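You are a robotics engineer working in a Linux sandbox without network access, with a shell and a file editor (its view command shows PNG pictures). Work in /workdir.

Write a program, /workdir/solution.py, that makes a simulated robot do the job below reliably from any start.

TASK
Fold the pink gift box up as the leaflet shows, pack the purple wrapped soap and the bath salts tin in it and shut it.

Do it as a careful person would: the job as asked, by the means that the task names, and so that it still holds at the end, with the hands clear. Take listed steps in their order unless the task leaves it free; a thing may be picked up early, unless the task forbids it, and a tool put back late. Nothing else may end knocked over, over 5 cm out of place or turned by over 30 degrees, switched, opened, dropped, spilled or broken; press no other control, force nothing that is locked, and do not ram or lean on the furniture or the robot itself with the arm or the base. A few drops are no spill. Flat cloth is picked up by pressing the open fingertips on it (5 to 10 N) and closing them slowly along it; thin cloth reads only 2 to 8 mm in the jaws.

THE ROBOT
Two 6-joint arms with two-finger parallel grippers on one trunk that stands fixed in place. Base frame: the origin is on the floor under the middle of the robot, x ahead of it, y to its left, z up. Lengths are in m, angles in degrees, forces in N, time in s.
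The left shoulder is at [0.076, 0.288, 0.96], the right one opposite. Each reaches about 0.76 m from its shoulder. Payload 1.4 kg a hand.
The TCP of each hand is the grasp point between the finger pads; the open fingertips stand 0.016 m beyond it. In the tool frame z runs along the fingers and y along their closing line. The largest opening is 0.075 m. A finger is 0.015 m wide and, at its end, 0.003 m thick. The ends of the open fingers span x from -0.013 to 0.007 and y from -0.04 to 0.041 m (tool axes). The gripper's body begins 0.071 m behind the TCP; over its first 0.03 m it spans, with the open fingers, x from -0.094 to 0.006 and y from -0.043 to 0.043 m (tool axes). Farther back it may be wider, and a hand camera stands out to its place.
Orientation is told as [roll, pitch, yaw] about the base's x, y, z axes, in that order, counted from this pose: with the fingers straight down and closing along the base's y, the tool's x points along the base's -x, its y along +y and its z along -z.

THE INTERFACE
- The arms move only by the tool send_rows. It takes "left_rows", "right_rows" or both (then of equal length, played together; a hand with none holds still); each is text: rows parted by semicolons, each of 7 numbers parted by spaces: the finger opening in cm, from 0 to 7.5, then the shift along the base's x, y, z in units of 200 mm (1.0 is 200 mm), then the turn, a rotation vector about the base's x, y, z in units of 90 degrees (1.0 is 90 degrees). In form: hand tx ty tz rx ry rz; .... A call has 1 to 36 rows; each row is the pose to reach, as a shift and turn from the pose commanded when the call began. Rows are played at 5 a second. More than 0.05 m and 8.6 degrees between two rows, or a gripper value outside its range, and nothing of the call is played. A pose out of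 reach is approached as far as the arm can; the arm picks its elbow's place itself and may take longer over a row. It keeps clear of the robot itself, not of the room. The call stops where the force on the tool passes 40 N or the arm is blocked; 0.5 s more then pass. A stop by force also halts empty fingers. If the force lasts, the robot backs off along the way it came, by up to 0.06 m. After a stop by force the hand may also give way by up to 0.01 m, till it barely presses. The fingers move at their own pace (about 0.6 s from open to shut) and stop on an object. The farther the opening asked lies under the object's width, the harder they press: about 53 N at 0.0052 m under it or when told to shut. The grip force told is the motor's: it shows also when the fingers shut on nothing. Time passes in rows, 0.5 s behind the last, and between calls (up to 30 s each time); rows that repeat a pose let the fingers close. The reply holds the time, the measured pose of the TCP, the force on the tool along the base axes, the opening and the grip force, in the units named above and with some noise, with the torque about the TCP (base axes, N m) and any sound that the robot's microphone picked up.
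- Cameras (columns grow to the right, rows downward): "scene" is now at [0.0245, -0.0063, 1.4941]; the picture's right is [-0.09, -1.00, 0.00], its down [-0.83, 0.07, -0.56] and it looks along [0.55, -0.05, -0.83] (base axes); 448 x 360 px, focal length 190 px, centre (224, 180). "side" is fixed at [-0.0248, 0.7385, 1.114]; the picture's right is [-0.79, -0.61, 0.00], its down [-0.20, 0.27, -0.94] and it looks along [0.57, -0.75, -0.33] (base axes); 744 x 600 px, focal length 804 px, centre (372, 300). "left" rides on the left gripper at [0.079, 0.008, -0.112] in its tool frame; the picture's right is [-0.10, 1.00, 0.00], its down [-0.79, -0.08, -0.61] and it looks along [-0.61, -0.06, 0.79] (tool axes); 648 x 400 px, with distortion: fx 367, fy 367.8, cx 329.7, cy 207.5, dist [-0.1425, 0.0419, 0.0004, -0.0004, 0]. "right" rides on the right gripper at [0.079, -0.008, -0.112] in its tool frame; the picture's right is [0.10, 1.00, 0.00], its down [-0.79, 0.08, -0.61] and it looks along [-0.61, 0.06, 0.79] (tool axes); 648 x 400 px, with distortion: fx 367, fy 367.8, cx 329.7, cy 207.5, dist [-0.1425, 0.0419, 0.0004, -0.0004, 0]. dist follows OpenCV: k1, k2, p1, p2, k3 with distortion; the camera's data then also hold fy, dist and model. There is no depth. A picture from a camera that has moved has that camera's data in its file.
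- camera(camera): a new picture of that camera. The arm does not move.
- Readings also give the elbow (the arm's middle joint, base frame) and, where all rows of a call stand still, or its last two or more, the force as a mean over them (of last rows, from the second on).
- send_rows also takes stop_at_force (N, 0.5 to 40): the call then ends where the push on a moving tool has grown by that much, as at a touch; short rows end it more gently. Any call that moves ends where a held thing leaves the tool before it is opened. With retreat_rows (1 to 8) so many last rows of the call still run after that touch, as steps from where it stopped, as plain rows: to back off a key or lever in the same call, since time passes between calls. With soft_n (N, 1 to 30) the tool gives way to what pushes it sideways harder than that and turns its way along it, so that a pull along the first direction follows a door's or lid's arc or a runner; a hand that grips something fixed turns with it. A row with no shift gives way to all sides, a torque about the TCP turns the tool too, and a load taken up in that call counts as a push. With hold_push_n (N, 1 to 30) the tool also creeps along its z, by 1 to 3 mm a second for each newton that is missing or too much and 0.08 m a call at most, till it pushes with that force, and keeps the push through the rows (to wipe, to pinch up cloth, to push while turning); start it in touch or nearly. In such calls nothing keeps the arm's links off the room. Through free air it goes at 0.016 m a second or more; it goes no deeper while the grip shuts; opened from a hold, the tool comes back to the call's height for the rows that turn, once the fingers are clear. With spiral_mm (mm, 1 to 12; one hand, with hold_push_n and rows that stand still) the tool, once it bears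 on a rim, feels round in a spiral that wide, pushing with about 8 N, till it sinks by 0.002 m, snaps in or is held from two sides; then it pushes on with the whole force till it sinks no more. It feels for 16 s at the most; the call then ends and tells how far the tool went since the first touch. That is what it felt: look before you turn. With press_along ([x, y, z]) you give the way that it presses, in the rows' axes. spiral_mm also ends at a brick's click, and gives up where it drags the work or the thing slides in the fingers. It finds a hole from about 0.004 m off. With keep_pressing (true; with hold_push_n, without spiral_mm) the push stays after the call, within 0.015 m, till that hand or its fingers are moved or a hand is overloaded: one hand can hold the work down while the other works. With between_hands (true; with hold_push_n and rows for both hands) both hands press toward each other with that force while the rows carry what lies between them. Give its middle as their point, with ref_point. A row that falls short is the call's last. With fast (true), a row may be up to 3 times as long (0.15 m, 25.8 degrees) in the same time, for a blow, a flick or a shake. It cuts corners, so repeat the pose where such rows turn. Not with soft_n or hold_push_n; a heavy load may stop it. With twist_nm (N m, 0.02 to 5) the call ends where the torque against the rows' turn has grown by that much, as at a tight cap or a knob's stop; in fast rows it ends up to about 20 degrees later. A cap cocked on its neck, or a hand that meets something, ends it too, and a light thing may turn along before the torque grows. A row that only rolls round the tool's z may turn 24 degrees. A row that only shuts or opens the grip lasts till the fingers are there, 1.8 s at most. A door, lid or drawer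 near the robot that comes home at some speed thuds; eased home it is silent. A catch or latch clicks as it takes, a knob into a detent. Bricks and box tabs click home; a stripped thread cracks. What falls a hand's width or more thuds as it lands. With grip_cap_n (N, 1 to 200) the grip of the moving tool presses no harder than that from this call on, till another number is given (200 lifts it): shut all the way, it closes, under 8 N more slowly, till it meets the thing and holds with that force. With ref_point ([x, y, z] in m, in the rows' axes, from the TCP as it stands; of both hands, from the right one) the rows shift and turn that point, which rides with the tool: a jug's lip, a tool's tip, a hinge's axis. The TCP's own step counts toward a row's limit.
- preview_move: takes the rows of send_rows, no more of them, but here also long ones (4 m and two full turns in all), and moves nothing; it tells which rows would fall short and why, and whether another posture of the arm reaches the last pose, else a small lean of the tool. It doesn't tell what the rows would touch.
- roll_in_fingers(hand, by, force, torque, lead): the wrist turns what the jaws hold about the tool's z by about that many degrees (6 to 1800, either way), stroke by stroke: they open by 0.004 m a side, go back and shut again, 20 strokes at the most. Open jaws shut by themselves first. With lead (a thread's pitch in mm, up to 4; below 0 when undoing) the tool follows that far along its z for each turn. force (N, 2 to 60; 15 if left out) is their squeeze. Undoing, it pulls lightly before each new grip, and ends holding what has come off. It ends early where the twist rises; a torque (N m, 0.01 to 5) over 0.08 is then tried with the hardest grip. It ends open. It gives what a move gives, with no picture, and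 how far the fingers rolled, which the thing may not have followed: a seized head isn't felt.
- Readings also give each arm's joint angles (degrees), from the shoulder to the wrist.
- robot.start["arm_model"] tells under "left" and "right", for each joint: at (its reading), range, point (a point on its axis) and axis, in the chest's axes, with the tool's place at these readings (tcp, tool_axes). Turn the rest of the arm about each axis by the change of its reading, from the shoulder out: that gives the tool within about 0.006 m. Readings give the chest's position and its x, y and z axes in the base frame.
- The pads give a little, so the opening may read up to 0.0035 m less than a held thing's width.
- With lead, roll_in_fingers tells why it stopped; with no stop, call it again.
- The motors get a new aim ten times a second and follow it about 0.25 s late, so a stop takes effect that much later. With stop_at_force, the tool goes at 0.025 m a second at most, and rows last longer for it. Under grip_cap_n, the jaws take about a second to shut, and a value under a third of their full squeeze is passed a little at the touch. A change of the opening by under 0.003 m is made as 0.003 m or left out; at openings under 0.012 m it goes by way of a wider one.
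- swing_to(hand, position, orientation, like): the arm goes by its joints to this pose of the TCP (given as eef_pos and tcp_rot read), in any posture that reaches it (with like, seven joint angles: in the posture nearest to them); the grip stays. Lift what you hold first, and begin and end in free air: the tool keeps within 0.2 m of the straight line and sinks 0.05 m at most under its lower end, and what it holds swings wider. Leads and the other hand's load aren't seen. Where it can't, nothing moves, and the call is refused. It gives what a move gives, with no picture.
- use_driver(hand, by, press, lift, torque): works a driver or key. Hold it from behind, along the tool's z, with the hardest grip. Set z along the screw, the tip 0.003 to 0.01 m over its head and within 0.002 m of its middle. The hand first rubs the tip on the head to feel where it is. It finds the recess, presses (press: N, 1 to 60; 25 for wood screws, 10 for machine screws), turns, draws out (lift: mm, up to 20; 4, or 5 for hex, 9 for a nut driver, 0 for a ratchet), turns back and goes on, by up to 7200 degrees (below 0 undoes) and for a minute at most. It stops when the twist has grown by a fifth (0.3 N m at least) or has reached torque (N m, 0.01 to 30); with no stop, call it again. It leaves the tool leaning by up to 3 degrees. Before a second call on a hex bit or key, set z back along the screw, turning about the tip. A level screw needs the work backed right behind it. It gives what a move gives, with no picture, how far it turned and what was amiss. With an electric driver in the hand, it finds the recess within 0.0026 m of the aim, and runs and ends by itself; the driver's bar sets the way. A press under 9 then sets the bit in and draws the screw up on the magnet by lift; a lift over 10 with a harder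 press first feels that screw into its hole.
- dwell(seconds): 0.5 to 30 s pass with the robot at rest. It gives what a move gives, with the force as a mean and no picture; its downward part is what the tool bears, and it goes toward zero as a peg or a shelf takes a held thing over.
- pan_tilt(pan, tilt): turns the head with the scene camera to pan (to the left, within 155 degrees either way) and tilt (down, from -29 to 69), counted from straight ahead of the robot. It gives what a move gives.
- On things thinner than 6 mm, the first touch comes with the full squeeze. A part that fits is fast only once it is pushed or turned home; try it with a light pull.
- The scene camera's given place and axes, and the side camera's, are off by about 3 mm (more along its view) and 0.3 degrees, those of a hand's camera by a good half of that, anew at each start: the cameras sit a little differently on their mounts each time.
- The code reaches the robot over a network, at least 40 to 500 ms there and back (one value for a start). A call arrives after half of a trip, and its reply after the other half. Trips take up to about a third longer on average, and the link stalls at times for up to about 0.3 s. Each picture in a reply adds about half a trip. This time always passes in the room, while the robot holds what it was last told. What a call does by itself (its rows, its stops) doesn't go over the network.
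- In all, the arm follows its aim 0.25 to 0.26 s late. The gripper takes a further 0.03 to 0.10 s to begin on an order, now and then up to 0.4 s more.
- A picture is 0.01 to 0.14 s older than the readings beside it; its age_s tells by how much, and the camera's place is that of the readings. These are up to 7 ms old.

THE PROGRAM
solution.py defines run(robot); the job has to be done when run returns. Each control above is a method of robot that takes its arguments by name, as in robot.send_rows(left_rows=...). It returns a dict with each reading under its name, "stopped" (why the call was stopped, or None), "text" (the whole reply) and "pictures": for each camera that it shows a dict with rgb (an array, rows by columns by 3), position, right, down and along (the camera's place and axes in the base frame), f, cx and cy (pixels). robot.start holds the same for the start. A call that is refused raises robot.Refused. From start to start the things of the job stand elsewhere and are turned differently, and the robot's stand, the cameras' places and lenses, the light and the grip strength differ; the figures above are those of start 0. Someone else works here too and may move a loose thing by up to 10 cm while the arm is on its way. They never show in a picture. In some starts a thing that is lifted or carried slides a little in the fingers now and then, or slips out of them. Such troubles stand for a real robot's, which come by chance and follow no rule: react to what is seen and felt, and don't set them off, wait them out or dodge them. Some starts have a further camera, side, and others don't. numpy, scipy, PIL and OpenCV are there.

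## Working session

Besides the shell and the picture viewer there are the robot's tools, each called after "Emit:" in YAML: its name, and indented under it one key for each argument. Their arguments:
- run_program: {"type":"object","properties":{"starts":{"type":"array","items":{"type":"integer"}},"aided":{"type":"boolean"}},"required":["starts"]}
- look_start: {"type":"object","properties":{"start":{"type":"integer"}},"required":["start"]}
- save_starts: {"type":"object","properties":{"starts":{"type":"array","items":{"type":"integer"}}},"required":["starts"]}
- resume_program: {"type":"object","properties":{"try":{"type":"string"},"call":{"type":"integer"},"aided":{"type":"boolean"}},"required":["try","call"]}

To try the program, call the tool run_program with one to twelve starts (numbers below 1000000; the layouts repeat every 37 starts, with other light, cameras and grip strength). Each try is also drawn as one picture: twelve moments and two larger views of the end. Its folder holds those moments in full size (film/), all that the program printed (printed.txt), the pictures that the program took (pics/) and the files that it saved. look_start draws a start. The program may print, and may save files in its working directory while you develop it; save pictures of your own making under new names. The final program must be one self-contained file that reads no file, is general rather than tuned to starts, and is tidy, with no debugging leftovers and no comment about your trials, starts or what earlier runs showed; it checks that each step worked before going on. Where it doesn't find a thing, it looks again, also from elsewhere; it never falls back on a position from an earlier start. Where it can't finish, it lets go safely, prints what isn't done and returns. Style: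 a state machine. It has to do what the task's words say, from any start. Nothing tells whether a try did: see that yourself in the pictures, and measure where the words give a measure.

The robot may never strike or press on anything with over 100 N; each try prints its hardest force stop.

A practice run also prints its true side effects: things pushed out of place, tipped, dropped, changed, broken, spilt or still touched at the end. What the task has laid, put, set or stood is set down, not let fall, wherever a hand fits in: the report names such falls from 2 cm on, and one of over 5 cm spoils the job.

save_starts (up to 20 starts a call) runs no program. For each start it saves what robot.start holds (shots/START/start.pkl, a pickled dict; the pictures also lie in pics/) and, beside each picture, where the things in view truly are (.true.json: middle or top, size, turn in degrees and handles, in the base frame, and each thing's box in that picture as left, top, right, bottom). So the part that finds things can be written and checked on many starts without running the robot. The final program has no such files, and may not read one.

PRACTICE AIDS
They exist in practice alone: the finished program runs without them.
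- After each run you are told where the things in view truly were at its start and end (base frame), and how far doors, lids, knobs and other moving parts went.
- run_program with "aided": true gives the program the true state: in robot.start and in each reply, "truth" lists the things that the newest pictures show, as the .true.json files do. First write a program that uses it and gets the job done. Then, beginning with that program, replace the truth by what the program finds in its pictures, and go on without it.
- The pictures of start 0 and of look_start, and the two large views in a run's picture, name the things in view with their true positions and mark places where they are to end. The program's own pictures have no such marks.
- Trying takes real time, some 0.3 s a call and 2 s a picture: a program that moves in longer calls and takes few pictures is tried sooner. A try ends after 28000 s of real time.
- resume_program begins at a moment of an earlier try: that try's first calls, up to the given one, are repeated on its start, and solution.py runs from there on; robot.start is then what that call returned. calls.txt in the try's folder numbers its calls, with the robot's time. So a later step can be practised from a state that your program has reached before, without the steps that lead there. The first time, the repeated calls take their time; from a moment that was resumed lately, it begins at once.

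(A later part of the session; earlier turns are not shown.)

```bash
        self.bench.release()
        self.bench.clear_hands()
        print('Not done:', ', '.join(skill.label for skill in self.skills) or 'finding the box', 'and all that follows.')


def run(robot):
    Job(robot).run()
E
python3 - <<'E'
p='/workdir/src/60_bench.py'; s=open(p).read()
s=s.replace("""        self.random = np.random.default_rng(0)

    def survey""","""        self.clicks, self.packed, self.hunted = 0, [], None
        self.random = np.random.default_rng(0)

    def survey""")
s=s.replace("""        arm.go(*(Key(pose, opening, NONE) for pose in arm.chain.poses(path)), step=0.04, turn_step=7.5, grip_cap_n=200)
        if arm.adrift and""","""        keys = [Key(pose, opening, NONE) for pose in arm.chain.poses(path)]
        if arm.load is not None:
            return arm.go(*keys, step=0.02, carrying=True)
        arm.go(*keys, step=0.04, turn_step=7.5, grip_cap_n=200)
        if arm.adrift and""")
s=s.replace("max(opening, arm.opening), self.box)","max(opening, arm.width()), self.box)")
s=s.replace("""    def other(self, arm):""","""    def release(self):
        \"\"\"Sets down what a hand carries, eases off, opens the fingers and backs both hands away from the card.\"\"\"
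        for arm in self.arms.values():
            with contextlib.suppress(Setback):
                if arm.load is not None and arm.width() > 0.03:
                    arm.go(raised(arm.aim(), TABLE + 0.006 - apply(arm.aim(), arm.load)[:, 2].min()), step=0.005, stop_at_force=8)
            arm.load = None
            if self.planner and self.planner.free_room(arm, arm.goal[None], arm.opening, self.box)[0] < 1:
                with contextlib.suppress(Setback):
                    arm.go(Key(arm.pose(), min(arm.width() + 0.015, 0.075), NONE), hold=2, grip_cap_n=200)
                with contextlib.suppress(Setback):
                    arm.go(raised(backed(arm.aim(), 0.04), 0.02), raised(backed(arm.aim(), 0.04), 0.05), step=0.012)

    def clear_hands(self):
        for arm in self.arms.values():
            with contextlib.suppress(Setback):
                self.park(arm)

    def locked(self):
        \"\"\"Whether the front wall's tabs have clicked and it stands as it should. From then on it holds the sides too.\"\"\"
        angle = self.box.angle
        if self.clicks and angle['front wall'] > 83 and abs(angle['wall top'] + angle['inner wall'] - 179) < 15:
            self.fixed.update(zip(FRONT, (89.5, 85, 94)), **dict.fromkeys(FRONT_EARS, 90), **dict.fromkeys(SIDES, 89))
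            self.box = self.box.bent(self.fixed)
            return True
        self.clicks = 0
        return False

    def holds(self, gift):
        x, y, _ = np.abs(apply(inv(self.box.place), gift.place[:3, 3]))
        return x < 0.06 and y < 0.045

    def find(self, gift):
        \"\"\"Looks for a gift where it was, then on the tray, in the box and round these.\"\"\"
        things, self.hunted = self.planner.things, None
        spots = [gift.place[:3, 3]] * (gift.place is not None) + [things['tray'].pose[:3, 3], self.box.place[:3, 3]]
        spots += [spots[-2] + d for d in ring(0.12, 5)] + [spots[-1] + d for d in ring(0.17, 5)]
        things.pop(gift.name, None)
        gift.place, views = None, []
        while spots:
            spot = np.r_[spots.pop(0)[:2], TABLE + 0.023]
            plans = [view for arm in self.arms.values() if arm.calibrated for view in self.viewpoints(arm, spot, 0.2, 0.3, 20)]
            if not plans:
                continue
            views.append(self.take(max(plans, key=lambda view: 3 * self.shows(view, spot) - 0.12 * view.distance)))
            found = gift.find(views[-1:], spot, 0.2)
            if found is not None and self.shows(views[-1], found[:3, 3]) < 0.8 and gift.place is None:
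                spots.insert(0, found[:3, 3])
                gift.place = found
            elif found is not None:
                gift.place = found
                self.packed = [other for other in self.gifts if (self.holds(gift) if other is gift else other in self.packed)]
                if gift not in self.packed:
                    things[gift.name] = gift.block()
                return
        raise Setback(f'the {gift.name} is not to be seen')

    def shows(self, view, spot):
        \"\"\"How well a view shows the surroundings of a spot: from 0 to 1.\"\"\"
        pixels, depth = view.project(spot + ring(0.045, 12))
        unhidden = self.box.cast(view.pose[:3, 3], view.rays(pixels))[0] * depth < 1
        return np.mean(view.read(view.clear, pixels) * unhidden) * min(1, 0.3 + unit(view.pose[:3, 3] - spot)[2])

    def other(self, arm):""")
open(p,'w').write(s)
p='/workdir/src/10_geometry.py'; s=open(p).read(); s=s.replace("import copy\n","import contextlib\nimport copy\n"); open(p,'w').write(s)
p='/workdir/src/40_motion.py'; s=open(p).read()
s=s.replace("""        self.contact = TIP
        self.stop()""","""        # In the tool frame: the point that pushes, and the corners of what the hand carries.
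        self.contact, self.load = TIP, None
        self.stop()"""); open(p,'w').write(s)
p='/workdir/src/50_planner.py'; s=open(p).read()
s=s.replace("""    if it presses on a point that must have the table under it.
""","""    if it presses on a point that must have the table under it. An option may name the hand that it is for.
""")
s=s.replace("""        self.support = np""","""        self.hands = np.array([getattr(option, 'hand', '') for option in self.options])
        self.support = np""")
s=s.replace("""        room = np.where(smooth & (self""","""        room = np.where(smooth & (ways.hands != OTHER[arm.hand]) & (self""")
s=s.replace("""        return np.min([room, self.clearance""","""        if arm.load is not None:
            load = apply(poses, (arm.load[:, None] + arm.load).reshape(-1, 3) / 2)
            room = np.minimum(room, np.min([box.block(name).distance(load).min(1) for name in PANELS], 0) / 0.008)
        return np.min([room, self.clearance""")
s=s.replace("for a, b in ((0.04, 0.04), (0.08, 0.08)","for a, b in ((0.035, 0), (0.04, 0.04), (0.08, 0.08)")
open(p,'w').write(s)
E
python3 -c "exec(open('dev/lib.py').read()); print('ok')"
```

```text
ok
```

```bash
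cd /workdir; ls; ls src dev; wc -l src/*.py; cat src/10_geometry.py src/15_arm.py src/20_card.py
```

```text
dev
pics
runs
shots
solution.py
src
start0
view
dev:
armmodel.py
base.py
body.py
box.py
cal.pkl
dry.py
e1.py
e10.py
e11.py
e12.py
e13.py
e14.py
e15.py
e16.py
e17.py
e18.py
e19.py
e2.py
e20.py
e21.py
e22.py
e23.py
e24.py
e25.py
e26.py
e27.py
e28.py
e29.py
e3.py
e30.py
e31.py
e32.py
e33.py
e34.py
e35.py
e36.py
e37.py
e38.py
e39.py
e4.py
e40.py
e41.py
e42.py
e43.py
e44.py
e45.py
e46.py
e5.py
e6.py
e7.py
e8.py
e9.py
flatfit.py
layouts.pkl
lib.py
lib0.py
mk.sh
ops.py
out.sh
plan.py
prim.py
rect.py
rob.py
sheet.py
t1.py
t10.py
t2.py
t3.py
t4.py
t5.py
t6.py
t7.py
t8.py
t9.py
top.py
trace.py
v1.py
v2.py
v3.py
v4.py

src:
10_geometry.py
15_arm.py
20_card.py
30_vision.py
35_room.py
40_motion.py
50_planner.py
60_bench.py
70_skills.py
75_pack.py
80_job.py
   133 src/10_geometry.py
   120 src/15_arm.py
   152 src/20_card.py
   191 src/30_vision.py
    89 src/35_room.py
   208 src/40_motion.py
   215 src/50_planner.py
   264 src/60_bench.py
   418 src/70_skills.py
   185 src/75_pack.py
   149 src/80_job.py
  2124 total
"""Folds the pink gift box as its leaflet shows, packs the soap and the tin in it and shuts it.

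The box is tracked as a tree of hinged panels that is fitted to the hand cameras' pictures. The same
pictures calibrate the arms. A state machine works on the first goal of the leaflet that the tracked
box does not meet, and looks again after every step.

Base-frame lengths are in m. Places on the card are in mm, and hinge angles are in degrees.
"""
import collections
import contextlib
import copy
import functools
import itertools
import re
from types import SimpleNamespace

import cv2
import numpy as np
from scipy.optimize import least_squares
from scipy.sparse import coo_matrix
from scipy.sparse.csgraph import dijkstra
from scipy.spatial import cKDTree
from scipy.spatial.transform import Rotation

HANDS = ('left', 'right')
OTHER = {'left': 'right', 'right': 'left'}
EX, EY, EZ = np.eye(3)
NONE = np.zeros(3)
DOWN = np.diag([-1.0, 1.0, -1.0])
TABLE = 0.72
MM = 0.001


class Setback(Exception):
    """A step cannot go on as planned."""


# ---------------------------------------------------------------- geometry

def unit(v):
    return np.asarray(v, float) / np.linalg.norm(v)


def turn(vector):
    return cv2.Rodrigues(np.asarray(vector, float))[0]


def rotvec(R):
    return Rotation.from_matrix(R).as_rotvec()


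def frame(R=np.eye(3), p=NONE):
    T = np.eye(4)
    T[:3, :3], T[:3, 3] = R, p
    return T


def shift(p):
    return frame(p=p)


def inv(T):
    return frame(T[:3, :3].T, -T[:3, :3].T @ T[:3, 3])


def apply(T, points):
    """Points carried by one pose, or by each of many."""
    points = np.asarray(points, float)
    if T.ndim == 2:
        return points @ T[:3, :3].T + T[:3, 3]
    return points @ np.swapaxes(T[:, :3, :3], 1, 2) + T[:, None, :3, 3]


def about(point, vector):
    R = turn(vector)
    return frame(R, point - R @ point)


def gap(A, B):
    """Shift and turn that take the pose B to A."""
    return np.r_[A[:3, 3] - B[:3, 3], rotvec(A[:3, :3] @ B[:3, :3].T)]


def square(axes):
    u, _, vt = np.linalg.svd(np.array(axes, float).T)
    return u @ vt


def from_rpy(angles):
    return Rotation.from_euler('xyz', angles, degrees=True).as_matrix() @ DOWN


def to_rpy(R):
    return Rotation.from_matrix(R @ DOWN).as_euler('xyz', degrees=True)


def lying(x, y, yaw, z=TABLE + 1.5 * MM):
    return frame(turn(EZ * np.radians(yaw)), (x, y, z))


def heading(T):
    return np.degrees(np.arctan2(T[1, 0], T[0, 0]))


def wrapped(degrees):
    return (degrees + 180) % 360 - 180


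def way(degrees):
    """A direction in a plane, as a complex number."""
    return np.exp(1j * np.radians(degrees))


def choices(**values):
    return [SimpleNamespace(**dict(zip(values, v))) for v in itertools.product(*values.values())]


class Block:
    """A cuboid obstacle."""

    def __init__(self, pose, low, high):
        low, high = np.array(low, float), np.array(high, float)
        self.pose, self.half = pose @ shift((low + high) / 2), (high - low) / 2
        self.into = inv(self.pose)

    def distance(self, points):
        d = np.abs(apply(self.into, points)) - self.half
        return np.linalg.norm(np.maximum(d, 0), axis=-1) + np.minimum(d.max(-1), 0)

    def corners(self):
        return apply(self.pose, np.array(list(itertools.product((-1, 1), repeat=3))) * self.half)


# ---------------------------------------------------------------- the arms' shape

TIP = np.array([0, 0, 0.016])
# Along a finger: z, least x, greatest x and thickness, in the tool frame.
FINGER = np.array([(-71, -94, 8, 29), (-65, -90, 8, 27), (-52, -60, 8, 23), (-40, -38, 8, 19), (-30, -28, 7.5, 16),
                   (-20, -20, 7, 13), (-10, -15, 6.5, 10), (0, -11, 6, 7), (8, -8, 5.5, 5), (16, -5, 5, 3)]) * MM
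TRUNK = Block(np.eye(4), (-0.2, -0.15, 0.3), (0.125, 0.15, 1.5))
SHELF = Block(np.eye(4), (-0.12, -0.42, 0.79), (0.16, 0.42, 0.86))


@functools.lru_cache(64)
def hand_parts(opening):
    """Points on the two fingers, the gripper's body, its motor and its camera, in the tool frame."""
    finger = np.array([(x, y, z) for z, x0, x1, thick in FINGER[1:]
                       for x in np.linspace(x0, x1, 2 + int((x1 - x0) / 0.022))
                       for y in (opening / 2, min(opening / 2 + thick, 0.05))])
    body = [(x, y, z) for x in (-94, -69, -44, -19, 6) for y in (-44, -22, 0, 22, 44) for z in (-71, -92)]
    motor = [(-44 + 30 * d.real, 30 * d.imag, z) for d in way(np.arange(8) * 45) for z in (-120, -150, -175, -197)]
    camera = [(82 + x, y, -122 + z) for x, z in ((-20, 0), (20, 0), (0, 20), (0, -20)) for y in (-22, 22)]
    camera += [(x, 0, -126) for x in (0, 20, 40)]
    return finger, finger * [1, -1, 1], np.array(body) * MM, np.array(motor) * MM, np.array(camera) * MM


def hand_distance(points, opening):
    """Roughly how far points in the tool frame lie outside the hand."""
    x, y, z = points[..., 0], np.abs(points[..., 1]), points[..., 2]
    x0, x1, thick = (np.interp(z, FINGER[:, 0], column) for column in FINGER.T[1:])
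    fingers = [(x0 - x) * np.interp(z, (-0.05, -0.02), (0.5, 0.9)), x - x1, opening / 2 - y,
               y - np.minimum(opening / 2 + thick, 0.05), z - 0.016, -0.075 - z]
    body = [np.abs(x + 0.044) - 0.05, y - 0.044, np.abs(z + 0.083) - 0.012]
    motor = [np.hypot(x + 0.044, y) - 0.03, np.abs(z + 0.145) - 0.052]
    camera = [np.abs(x - 0.082) - 0.02, y - 0.022, np.abs(z + 0.122) - 0.02]
    return functools.reduce(np.minimum, [functools.reduce(np.maximum, part) for part in (fingers, body, motor, camera)])


class Chain:
    """Kinematics of one arm."""

    def __init__(self, model, chest):
        self.used = [i for i, (low, high) in enumerate(model['range']) if high > low]
        self.zero = np.radians(model['at'])[self.used]
        self.low, self.high = np.radians(model['range'])[self.used].T
        self.point = np.array(model['point'])[self.used] + chest
        self.axis = np.array([unit(model['axis'][i]) for i in self.used])
        self.tool = frame(square(model['tool_axes']), np.add(model['tcp'], chest))

    def adjusted(self, offsets, moved):
        """The chain with offsets on its joints' readings, and moved as a whole."""
        chain = copy.copy(self)
        chain.zero, chain.tool = self.zero - offsets, moved @ self.tool
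        chain.point, chain.axis = apply(moved, self.point), self.axis @ moved[:3, :3].T
        return chain

    def links(self, joints):
        """For many postures, how each link has moved from where the model has it."""
        T, links = np.eye(4), []
        for point, axis, angle in zip(self.point, self.axis, (np.atleast_2d(joints) - self.zero).T[..., None, None]):
            K, M = np.cross(np.eye(3), axis), np.tile(np.eye(4), (len(angle), 1, 1))
            M[:, :3, :3] += np.sin(angle) * K + (1 - np.cos(angle)) * (K @ K)
            M[:, :3, 3] = point - M[:, :3, :3] @ point
            T = T @ M
            links.append(T)
        return links

    def poses(self, joints):
        return self.links(joints)[-1] @ self.tool

    def jacobian(self, joints):
        links = np.array(self.links(joints))[:, 0]
        axes = np.einsum('kij,kj->ki', links[:, :3, :3], self.axis)
        points = np.einsum('kij,kj->ki', links[:, :3, :3], self.point) + links[:, :3, 3]
        return np.c_[np.cross(axes, (links[-1] @ self.tool)[:3, 3] - points), axes].T

    def wrist(self):
        return self.point[5] + self.axis[5] * ((self.point[4] - self.point[5]) @ self.axis[5])

    def solve(self, poses):
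        """Joint angles for many poses, and how far (m) each is out of reach."""
        def signed(a, b, axis):
            return np.arctan2(np.sum(np.cross(a, b) * axis, -1), np.sum(a * b, -1))

        sign, (_, side0, _, _, fifth0, sixth0) = np.sign(self.axis[0, 2]), self.axis
        up = self.axis[0] * sign
        out0 = np.cross(side0, up)
        p = (np.r_[self.point[1:4], [self.wrist()]] - self.point[0]) @ (out0 + 1j * up)
        M = np.asarray(poses) @ inv(self.tool)
        R = M[:, :3, :3]
        wrist, sixth = R @ self.wrist() + M[:, :3, 3] - self.point[0], R @ sixth0
        pan = np.arctan2(wrist @ side0, wrist @ out0)[:, None]
        out, side = np.cos(pan) * out0 + np.sin(pan) * side0, np.cos(pan) * side0 - np.sin(pan) * out0
        fifth = np.cross(side, sixth) * np.sign(np.cross(side0, sixth0) @ fifth0)
        fifth /= np.linalg.norm(fifth, axis=1)[:, None] + 1e-12
        pitch = (np.sum(fifth * out, 1) + 1j * fifth @ up) / (fifth0 @ (out0 + 1j * up))
        span = np.sum(wrist * out, 1) + 1j * wrist @ up - (p[3] - p[2]) * pitch - p[0]
        a, b, c = abs(p[1] - p[0]), abs(p[2] - p[1]), abs(span)
        elbow = span / c * a * np.exp(1j * np.arccos(np.clip((a * a + c * c - b * b) / (2 * a * c), -1, 1)))
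        upper, fore = elbow / (p[1] - p[0]), (span - elbow) / (p[2] - p[1])
        joints = self.zero + np.c_[pan * sign, -np.angle(upper), -np.angle(fore / upper), -np.angle(pitch / fore),
                                   signed(np.cross(fifth, side), sixth, fifth)
                                   - signed(np.cross(fifth0, side0), sixth0, fifth0), signed(fifth, R @ fifth0, sixth)]
        middle = (self.low + self.high) / 2
        return (joints - middle + np.pi) % (2 * np.pi) - np.pi + middle, np.maximum(c - a - b, 0)

    def ease(self, poses):
        """Joint angles for many poses, and how far they are from their limits: 1 is ample, below 0 is too near."""
        joints, short = self.solve(poses)
        low = np.degrees(joints - self.low) - [0, 0, 20, 0, 15, 0]
        high = np.degrees(self.high - joints) - [0, 0, 15, 0, 15, 0]
        return joints, np.minimum(low, high).min(1) / 10 - 100 * short

    def body(self, joints, opening):
        """Points of the hand, then centres of spheres along the wrist and the forearm; with their radii."""
        links, hand, wrist = self.links(joints), np.vstack(hand_parts(opening)), self.wrist()
        out = unit(self.point[4] - wrist)
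        points = np.concatenate([apply(links[5] @ self.tool, hand),
                                 apply(links[3], [wrist + out * 0.035, wrist + out * 0.06]),
                                 apply(links[2], np.linspace(self.point[2], self.point[3], 6))], 1)
        return points, np.r_[np.zeros(len(hand)), 0.033, 0.033, [0.038] * 5, 0.045]


# ---------------------------------------------------------------- the card

def mirrored(points):
    return [(-x, y) for x, y in reversed(points)]


def both_halves(points):
    return points + mirrored(points)


def layout():
    """Per panel: parent, a point of its crease, the way out from there and its outline, in the flat blank.

    The origin is the middle of the base; the lid lies toward +y. The base and the back wall both turn
    on their common crease, which always rests on the table.
    """
    panels = {
        'base': (None, (0, 71.5), (0, -1), both_halves([(81.5, -71.5), (81.5, 71.5)])),
        'front wall': ('base', (0, -71.5), (0, -1), both_halves([(81.5, -122.6), (81.5, -71.5)])),
        'wall top': ('front wall', (0, -122.6), (0, -1), both_halves([(78, -129.3), (78.5, -122.6)])),
        'inner wall': ('wall top', (0, -129.3), (0, -1), both_halves([(76, -178.5), (78, -129.3)])),
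        'back wall': (None, (0, 71.5), (0, 1), both_halves([(81, 71.5), (81, 122.7)])),
        'lid': ('back wall', (0, 122.7), (0, 1), both_halves([(77.1, 122.7), (77.1, 255.6)])),
        'flap': ('lid', (0, 255.6), (0, 1), both_halves([(72, 255.6), (61, 298)]))}
    for name, sign in (('right', 1), ('left', -1)):
        own, side = list if sign > 0 else mirrored, name + ' side'
        panels[side] = ('base', (81.5 * sign, 0), (sign, 0),
                        own([(81.5, -68.2), (132.7, -68.2), (132.7, 68.2), (81.5, 68.2)]))
        panels[name + ' front ear'] = (side, (107.8 * sign, -68.2), (0, -1), own(
            [(84.3, -68.2), (84.3, -126.5), (121, -126.5), (131.3, -106.5), (131.3, -68.2)]))
        panels[name + ' back ear'] = (side, (107.8 * sign, 68.2), (0, 1), own(
            [(131.3, 68.2), (131.3, 106), (121, 126.5), (84.3, 126.5), (84.3, 68.2)]))
        panels[name + ' wing'] = ('lid', (77.1 * sign, 205), (sign, 0), own(
            [(77.1, 128.5), (86, 131), (100, 144), (120.5, 176), (120.5, 233), (77.1, 248)]))
    return panels


LAYOUT = layout()
PANELS = list(LAYOUT)
SIDES = ('left side', 'right side')
FRONT_EARS = ('left front ear', 'right front ear')
BACK_EARS = ('left back ear', 'right back ear')
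FRONT = ('front wall', 'wall top', 'inner wall')
WINGS = ('left wing', 'right wing')
HALF_CARD = 1.5


def parent(name):
    return LAYOUT[name][0]


def family(name):
    """A panel and all that hang on it."""
    return {name}.union(*(family(k) for k in PANELS if parent(k) == name))


def crease(name):
    """Frame of a crease in the flat blank: x outward, y along the crease, z up."""
    _, point, out, _ = LAYOUT[name]
    out = np.r_[out, 0.0]
    return frame(np.array([out, np.cross(EZ, out), EZ]).T, np.r_[point, 0] * MM)


def bend(degrees):
    return frame(turn(-EY * np.radians(degrees)))


CREASES = {name: crease(name) for name in PANELS}
CARRIES = np.array([[k in family(j) for j in PANELS] for k in PANELS])


def card_shape():
    """Points along the panels' rims, and the planes that bound each panel as a solid."""
    rim = SimpleNamespace(point=[], out=[], panel=[], length=[])
    planes, is_cut = np.zeros((len(PANELS), 8, 4)), np.zeros((len(PANELS), 8), bool)
    for k, name in enumerate(PANELS):
        corners = np.c_[LAYOUT[name][3], np.zeros(len(LAYOUT[name][3]))] * MM
        creases = [inv(CREASES[j]) for j in PANELS if j == name or parent(j) == name]
        planes[k], planes[k, 1] = (0, 0, 1, HALF_CARD * MM), (0, 0, -1, HALF_CARD * MM)
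        for i, (a, b) in enumerate(zip(corners, np.roll(corners, -1, 0))):
            length, out = np.linalg.norm(b - a), np.cross(unit(b - a), EZ)
            planes[k, 2 + i] = np.r_[out, out @ a]
            is_cut[k, 2 + i] = all(np.abs(apply(C, [a, b])[:, 0]).max() > 0.1 * MM for C in creases)
            count = max(1, round(length / 0.007))
            for t in (np.arange(count) + 0.5) / count:
                for values, value in zip(vars(rim).values(), (a + (b - a) * t, out, k, length / count)):
                    values.append(value)
    return SimpleNamespace(**{k: np.array(v) for k, v in vars(rim).items()}), planes, is_cut


RIM, PLANES, IS_CUT = card_shape()


class Box:
    """Where the card lies on the table, and the angles of its hinges."""

    def __init__(self, place, angle=None):
        self.place, self.angle = place, angle or dict.fromkeys(PANELS, 0.0)

    def at(self, place):
        return Box(place, self.angle)

    def bent(self, angles):
        return Box(self.place, {**self.angle, **angles})

    def frames(self):
        """Per panel, the pose that takes the flat blank's points to where they are."""
        frames = {None: self.place}
        for name, C in CREASES.items():
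            frames[name] = frames[parent(name)] @ C @ bend(self.angle[name]) @ inv(C)
        return frames

    def stack(self):
        return np.array([self.frames[name] for name in PANELS])

    def rim(self):
        T = self.stack[RIM.panel]
        return np.einsum('nij,nj->ni', T[:, :3, :3], RIM.point) + T[:, :3, 3]

    def hinge(self, name):
        return self.frames[parent(name)] @ CREASES[name]

    def point(self, x, y, z, name=None):
        return apply(self.frames[name], np.array([x, y, z]) * MM)

    def behind(self, name, x, y, off=0):
        """Middle of the shut fingertips when they stand off mm from a panel's outer face."""
        return self.point(x, y, -4.5 - off, name)

    def block(self, name):
        outline = np.array(LAYOUT[name][3])
        return Block(self.frames[name], np.r_[outline.min(0), -HALF_CARD] * MM, np.r_[outline.max(0), HALF_CARD] * MM)

    def cast(self, eye, rays):
        """Per ray: the inverse of its length to the card (0 for a miss), and whether it meets a pink face."""
        normals = np.einsum('kij,kpj->kpi', self.stack[:, :3, :3], PLANES[..., :3])
        height = PLANES[..., 3] + np.einsum('kpi,ki->kp', normals, self.stack[:, :3, 3] - eye)
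        slopes = (normals / (height + 1e-9)[..., None]).astype(np.float32)
        rays = np.ascontiguousarray(rays.T, np.float32)
        near, pink = np.zeros(rays.shape[1], np.float32), np.zeros(rays.shape[1], bool)
        for slope, facing, cut in zip(slopes, height < 0, IS_CUT):
            s = slope @ rays
            enter = s[facing].min(0, initial=1e3)
            hit = (enter > s[~facing].max(0, initial=0)) & (enter > near)
            near[hit] = enter[hit]
            pink[hit] = s[facing & cut][:, hit].min(0, initial=2e3) > enter[hit]
        return near, pink
```

```bash
cd /workdir; cat src/30_vision.py src/35_room.py
```

```text
# ---------------------------------------------------------------- fitting the card to pictures

class View:
    """A picture freed of its lens distortion, with the pose that its camera is believed to have."""

    def __init__(self, picture, pose):
        rgb, self.pose, self.f = picture['rgb'], pose, picture['f']
        centre = np.array([picture['cx'], picture['cy']]) - 0.5
        lens = np.array([[self.f, 0, centre[0]], [0, picture.get('fy', self.f), centre[1]], [0, 0, 1]])
        border = np.array([48, 24]) * ('dist' in picture)
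        self.centre, self.size = centre + border, np.array(rgb.shape[1::-1]) + 2 * border
        plain = np.array([[self.f, 0, self.centre[0]], [0, self.f, self.centre[1]], [0, 0, 1]])
        maps = cv2.initUndistortRectifyMap(lens, np.array(picture.get('dist', np.zeros(5)), float), None, plain,
                                           tuple(map(int, self.size)), cv2.CV_32FC1)
        self.rgb = cv2.remap(rgb, *maps, cv2.INTER_LINEAR, borderMode=cv2.BORDER_REPLICATE)
        self.clear = cv2.remap(np.pad(np.ones(np.subtract(rgb.shape[:2], 6), np.uint8), 3), *maps, cv2.INTER_NEAREST)
        r, g, b = self.colours(0.7)
        # Where the light burns the card out it is white, not pink.
        white, dark, purple = np.maximum(b - 205, 0), np.maximum(60 - r, 0), np.maximum(b - r - 20, 0)
        self.pink = np.clip(r + b - 2 * g + 0.8 * white - 0.5 * dark - 6 * purple, -25, 70)

    def colours(self, blur):
        return cv2.split(cv2.GaussianBlur(self.rgb.astype(np.float32), (0, 0), blur))

    def project(self, points):
        """Pixels and depths."""
        p = apply(inv(self.pose), points)
        return p[..., :2] / np.maximum(p[..., 2:], 0.01) * self.f + self.centre, p[..., 2]

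    def rays(self, pixels):
        return np.c_[(pixels - self.centre) / self.f, np.ones(len(pixels))] @ self.pose[:3, :3].T

    def on_level(self, pixels, z):
        rays = self.rays(pixels)
        return self.pose[:3, 3] + rays * ((z - self.pose[2, 3]) / np.minimum(rays[:, 2:], -1e-3))

    @staticmethod
    def read(image, pixels):
        rows = np.asarray(pixels, np.float32).reshape(-1, pixels.shape[-2], 2)
        if not rows.size:
            return np.zeros(pixels.shape[:-1], image.dtype)
        parts = [cv2.remap(image, rows[i:i + 30000], None, cv2.INTER_LINEAR) for i in range(0, len(rows), 30000)]
        return np.concatenate(parts).reshape(pixels.shape[:-1])

    def hide(self, points, margin=5):
        """Leaves out the part of the picture that a convex thing with these points covers."""
        pixels, depth = self.project(points)
        if (depth > 0.02).sum() > 2:
            hull = cv2.convexHull(np.clip(pixels[depth > 0.02], -3000, 3000).astype(np.int32))
            cv2.fillConvexPoly(self.clear, hull, 0)
            cv2.polylines(self.clear, [hull], True, 0, 2 * margin)

    def edges(self, box, every=1):
        """The rim points at which this view should see pink end, each with the way out of the pink."""
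        eye, R = self.pose[:3, 3], box.stack[RIM.panel[::every], :3, :3]
        up, out = np.r_[R[:, :, 2], -R[:, :, 2]], np.tile(np.einsum('nij,nj->ni', R, RIM.out[::every]), (2, 1))
        points = np.tile(box.rim[::every], (2, 1)) + up * HALF_CARD * MM
        pixels, depth = self.project(points)
        facing = np.maximum(np.sum(up * (eye - points), 1), np.sum(out * (eye - points), 1)) > 0
        i = np.flatnonzero(facing & (depth > 0.04) & (self.read(self.clear, pixels) > 0))
        along = self.project(points[i] + MM * np.cross(up[i], out[i]))[0] - pixels[i]
        scale = np.linalg.norm(along, axis=1) + 1e-9
        across = along[:, ::-1] * [1, -1] / scale[:, None]
        near, pink = (v.reshape(2, -1) for v in box.cast(eye, self.rays(np.r_[pixels[i] - across, pixels[i] + across])))
        keep = (pink[0] != pink[1]) & (near.max(0) * (depth[i] - 0.004) < 1) & (scale * depth[i] > 0.25 * MM * self.f)
        i, across = i[keep], (across * np.where(pink[:1].T, 1, -1))[keep]
        return SimpleNamespace(point=points[i], pixel=pixels[i], depth=depth[i], across=across,
                               panel=np.tile(RIM.panel[::every], 2)[i],
                               length=np.tile(RIM.length[::every], 2)[i] * scale[keep] * every / MM)

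    def steps(self, edges, reach):
        """Offsets across the edges, and by how much the pink drops at each."""
        offsets = np.arange(-reach - 1.5, reach + 1.51, 0.5)
        line = edges.pixel[:, None] + offsets[:, None] * edges.across[:, None]
        along = edges.across[:, None, ::-1] * [1, -1]
        pink = np.mean([self.read(self.pink, line + t * along) for t in (-4, -2, 0, 2, 4)], 0)
        seen = self.read(self.clear, line)
        drop = (pink[:, :-6] + pink[:, 1:-5] - pink[:, 5:-1] - pink[:, 6:]) / 2
        return offsets[3:-3], drop * seen[:, :-6] * seen[:, 6:]

    def odds(self):
        """From -1 where there is no card to 1 where there is."""
        return np.clip((cv2.GaussianBlur(self.pink, (0, 0), 1.2) - 17) / 12, -1, 1) * self.clear

    def agreement(self, box, every=2):
        """Pixels of the card's edges that the picture bears out, less those that it does not, plus pink covered."""
        edges = self.edges(box, every)
        offsets, drop = self.steps(edges, 2.5)
        found = (np.minimum(drop / 28, 1) * (1 - (offsets / 4) ** 2)).max(1, initial=0)
        grid = np.mgrid[4:self.size[0]:8, 4:self.size[1]:8].reshape(2, -1).T
        grid = grid[self.clear[grid[:, 1], grid[:, 0]] > 0]
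        pink = box.cast(self.pose[:3, 3], self.rays(grid))[1]
        return edges.length @ (found - 0.4) + 2.5 * self.odds[grid[pink, 1], grid[pink, 0]].sum()


def search(views, images, points, weights, place, reach, swing, step=0.012, turn_step=8.0):
    """The place near a given one at which the weighted points gather the most of the images."""
    x, y, yaw = *place[:2, 3], heading(place)
    for _ in range(3):
        xs, ys, yaws = (c + np.arange(-np.ceil(r / s), np.ceil(r / s) + 1) * s for c, r, s in (
            (x, np.ravel(reach)[0], step), (y, np.ravel(reach)[-1], step), (yaw, swing, turn_step)))
        spots = np.array([(a, b, 0) for a in xs for b in ys])[:, None]
        scores = np.array([sum(view.read(image, view.project(apply(lying(0, 0, a, place[2, 3]), points) + spots)[0])
                               for view, image in zip(views, images)) @ weights for a in yaws])
        i, j = np.unravel_index(scores.argmax(), scores.shape)
        x, y, yaw = *spots[j, 0, :2], yaws[i]
        reach, swing, step, turn_step = step, min(swing, turn_step), step / 3, turn_step / 3
    return lying(x, y, yaw, place[2, 3]), scores.max() / np.abs(weights).sum()


def relocate(views, box, reach, swing, steps=(0.01, 6), skip=()):
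    """Finds the box, folded as it is, after it has moved."""
    keep = ~np.isin(RIM.panel, [PANELS.index(name) for name in skip])
    inward = np.einsum('nij,nj->ni', box.stack[RIM.panel, :3, :3], RIM.out) * 0.004
    points = apply(inv(box.place), (box.rim - inward)[keep])[::4]
    images = [np.minimum(view.odds, 2 * view.odds) for view in views]
    return box.at(search(views, images, points, np.ones(len(points)), box.place, reach, swing, *steps)[0])


OWN = 3 + len(PANELS)


def sensitivity(view, box, e):
    """How far each edge point moves across its edge (pixels) with the box's place, its hinges and the view's pose."""
    H = np.array([box.hinge(name) for name in PANELS])
    slope = np.c_[e.across * view.f, -np.sum(e.across * (e.pixel - view.centre), 1)] / e.depth[:, None] @ view.pose[:3, :3].T
    moments = np.cross(e.point[:, None] - H[:, :3, 3], slope[:, None])
    return np.c_[slope[:, :2], np.cross(e.point - box.place[:3, 3], slope)[:, 2],
                 -np.einsum('nki,ki->nk', moments, H[:, :3, 1]) * CARRIES[e.panel],
                 -slope, -np.cross(e.point - view.pose[:3, 3], slope)]


def spreads(slide, hinges, wobble, views=1):
    return np.r_[slide, slide, slide / 0.15, np.radians([hinges[name] for name in PANELS]),
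                 np.tile(np.repeat([wobble[0], np.radians(wobble[1])], 3), views)]


def foreseen(view, box, wobble):
    """The information that a view would give on the box's place and hinges, and its number of edge points."""
    J = sensitivity(view, box, view.edges(box, 2))
    N = J.T @ J + np.diag(spreads(np.inf, dict.fromkeys(PANELS, np.inf), wobble) ** -2.0)
    return N[:OWN, :OWN] - N[:OWN, OWN:] @ np.linalg.solve(N[OWN:, OWN:], N[OWN:, :OWN]), 2 * len(J)


def refine(views, box, slide, hinges, wobble, reaches=(14, 8, 5, 3)):
    """Fits the box's place, its hinges and the views' poses to the edges in the views.

    slide (m), hinges (degrees per panel) and wobble (m and degrees) say how far these may be off. The result
    holds the box, corrected copies of the views, how many edge points were found and which panels were not.
    """
    views, spread = [copy.copy(view) for view in views], spreads(slide, hinges, wobble, len(views))
    prior, total = np.diag(spread ** -2.0), np.zeros(len(spread))
    for reach in reaches:
        rows, drops, panels = [], [], []
        for v, view in enumerate(views):
            e = view.edges(box)
            offsets, drop = view.steps(e, reach)
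            J = np.zeros((len(drop), len(spread)))
            J[:, np.r_[:OWN, OWN + 6 * v:OWN + 6 * v + 6]] = sensitivity(view, box, e)
            rows.append(J), drops.append(drop), panels.append(e.panel)
        J, drop, panels, step = np.vstack(rows), np.vstack(drops), np.concatenate(panels), np.zeros(len(spread))
        peak = np.pad((drop[:, 1:-1] >= drop[:, :-2]) & (drop[:, 1:-1] > drop[:, 2:]), ((0, 0), (1, 1)))
        strength, each = peak * np.clip(drop / 25 - 0.25, 0, 1), np.arange(len(drop))
        for window in np.geomspace(reach, max(0.8, reach / 4), 6):
            match = strength / (1 + ((offsets - (J @ step)[:, None]) / window) ** 2) ** 2
            j = np.clip(match.argmax(1), 1, len(offsets) - 2)
            a, b, c = (drop[each, j + d] for d in (-1, 0, 1))
            target = offsets[j] + 0.5 * np.clip(0.5 * (a - c) / np.minimum(a - 2 * b + c, -1e-6), -1, 1)
            weighted = J.T * match[each, j] / (1.5 * window) ** 2
            normal = weighted @ J + prior
            step = np.linalg.solve(normal, weighted @ target - prior @ total)
        total += step
        box = Box(lying(*box.place[:2, 3] + step[:2], heading(box.place) + np.degrees(step[2])),
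                  {name: box.angle[name] + d for name, d in zip(PANELS, np.degrees(step[3:OWN]))})
        for view, d in zip(views, step[OWN:].reshape(-1, 6)):
            view.pose = shift(d[:3]) @ about(view.pose[:3, 3], d[3:]) @ view.pose
    found, covariance = (strength[each, j] > 0.2) & (np.abs(target - J @ step) < 1.5), np.linalg.inv(normal)
    hits, tries = np.bincount(panels, found, len(PANELS)), np.bincount(panels, minlength=len(PANELS))
    return SimpleNamespace(box=box, views=views, count=found.sum(), expected=len(found), covariance=covariance,
                           share=found.sum() / max(len(found), 1), score=sum(view.agreement(box) for view in views),
                           doubt=dict(zip(PANELS, np.degrees(np.sqrt(np.diag(covariance)[3:OWN])))),
                           missed=[name for name, hit, n in zip(PANELS, hits, tries) if hit < 0.45 * n - 3])


def scan(views, box, name, low, high):
    """The box with one hinge at the angle that agrees best with the views."""
    trials = [box.bent({name: angle}) for angle in np.arange(low, high + 1, 3.0)]
    return max(trials, key=lambda trial: sum(view.agreement(trial) for view in views))


# ---------------------------------------------------------------- finding the furniture, the box and the gifts

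LEAFLET = SimpleNamespace(width=0.425, height=0.26, back=0.15)
TRAY = np.array([0.19, 0.14])


def patch(xs, ys):
    return np.array([(x, y, 0.0) for x in xs for y in ys])


def template(*parts):
    """Points and weights from pairs of points and their weight in all."""
    return np.vstack([p for p, _ in parts]), np.concatenate([np.full(len(p), w / len(p)) for p, w in parts])


def woodiness(view):
    r, g, b = view.colours(1.0)
    return np.clip(((r + g) / 2 - b - 48) / 15, -1, 1) * view.clear


def find_table(views):
    """Frame of the table's near edge, where the dark floor ends."""
    along = np.linspace(-0.45, 0.45, 40)
    images = [np.clip((view.colours(1.0)[0] - 135) / 50, -1, 1) * view.clear for view in views]
    parts = template((patch((0.006, 0.02, 0.04), along), 1), (patch((-0.006, -0.02, -0.04), along), -1))
    return search(views, images, *parts, lying(0.3, 0, 0, TABLE), (0.2, 0), 12, turn_step=3)


def find_leaflet(views, table):
    """Frame of the leaflet's foot: paper beyond it, wood before and beside it."""
    half = LEAFLET.width / 2
    sheet = patch((0.03, 0.1, 0.25, 0.5), np.linspace(0.008 - half, half - 0.008, 14))
    beside = patch((0.03, 0.1, 0.25, 0.4), (-half - 0.01, -half - 0.025, half + 0.01, half + 0.025))
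    sheet, beside = (p[:, :1] * [LEAFLET.back, 0, LEAFLET.height] + p * EY for p in (sheet, beside))
    parts = template((sheet, -1), (beside, 0.4), (patch((-0.008, -0.022), np.linspace(-half, half, 16)), 0.6))
    return search(views, [woodiness(view) for view in views], *parts, table @ shift((0.4, 0, 0)), (0.14, 0.35), 24, 0.015)


def outline(size, beyond, count=8):
    x, y = np.asarray(size) / 2 + beyond
    return np.r_[patch((-x, x), np.linspace(-y, y, count)), patch(np.linspace(-x, x, count), (-y, y))]


def find_tray(views, near, reach):
    """Frame of the tray: a rectangle that hides the wood."""
    parts = template((outline(TRAY, -0.008), -0.7), (outline(TRAY, -0.03), -0.3), (outline(TRAY, 0.009), 1))
    return search(views, [woodiness(view) for view in views], *parts, near, reach, 90, 0.015, 10)


def leaflet_corners(leaflet):
    return apply(leaflet, [(t * LEAFLET.back, y * LEAFLET.width / 2, t * LEAFLET.height) for t in (0, 1) for y in (-1, 1)])


def find_box(view, box, table):
    """Fits the box, folded as it is, to the scene camera's view of the whole table."""
    starts = [relocate([view], box.at(lying(table[0, 3] + 0.15, 0.1, yaw)), (0.2, 0.42), 45, (0.02, 9)) for yaw in range(0, 360, 90)]
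    fits = [refine([view], start, 0.01, dict.fromkeys(PANELS, 0.1), (1e-5, 1e-3), (4, 3, 2)) for start in starts]
    return max(fits, key=lambda fit: fit.score)


def ring(radius, count=16):
    return np.array([(p.real, p.imag, 0) for p in radius * way(np.arange(count) * 360 / count)])


class Gift:
    """A thing to pack. tint tells its colour from all others, and marks is the pattern of that colour on its top."""

    def __init__(self, name, size, force, tint, marks):
        self.name, self.size, self.force, self.tint, self.marks = name, np.array(size), force, tint, marks
        self.round = size[0] == size[1]
        self.place = None

    def find(self, views, near, reach):
        """The frame of its top, if the views show it."""
        images = [np.clip(self.tint(*view.colours(1.2)), -1, 1) * view.clear for view in views]
        near = lying(*near[:2], 0, TABLE + 0.003 + self.size[2])
        place, score = search(views, images, *self.marks, near, reach, 0 if self.round else 90, 0.008, 10)
        return place if score > 0.45 else None

    def block(self):
        return Block(self.place, -self.size * [0.5, 0.5, 1], self.size * [0.5, 0.5, 0])


def gifts():
    soap = np.array([0.084, 0.052])
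    return [Gift('purple wrapped soap', (*soap, 0.02), 15, lambda r, g, b: (np.minimum(b - g, 2 * (b - r) + 15) - 22) / 10,
                 template((outline(soap, -0.003), 1), (outline(soap, 0.022), -0.3), (outline(soap, -0.017), -0.3))),
            Gift('bath salts tin', (0.056, 0.056, 0.021), 40, lambda r, g, b: (g - r - 13) / 8,
                 template((ring(0.023), 1), (ring(0.017), 0.3), (ring(0.031), -1)))]
```

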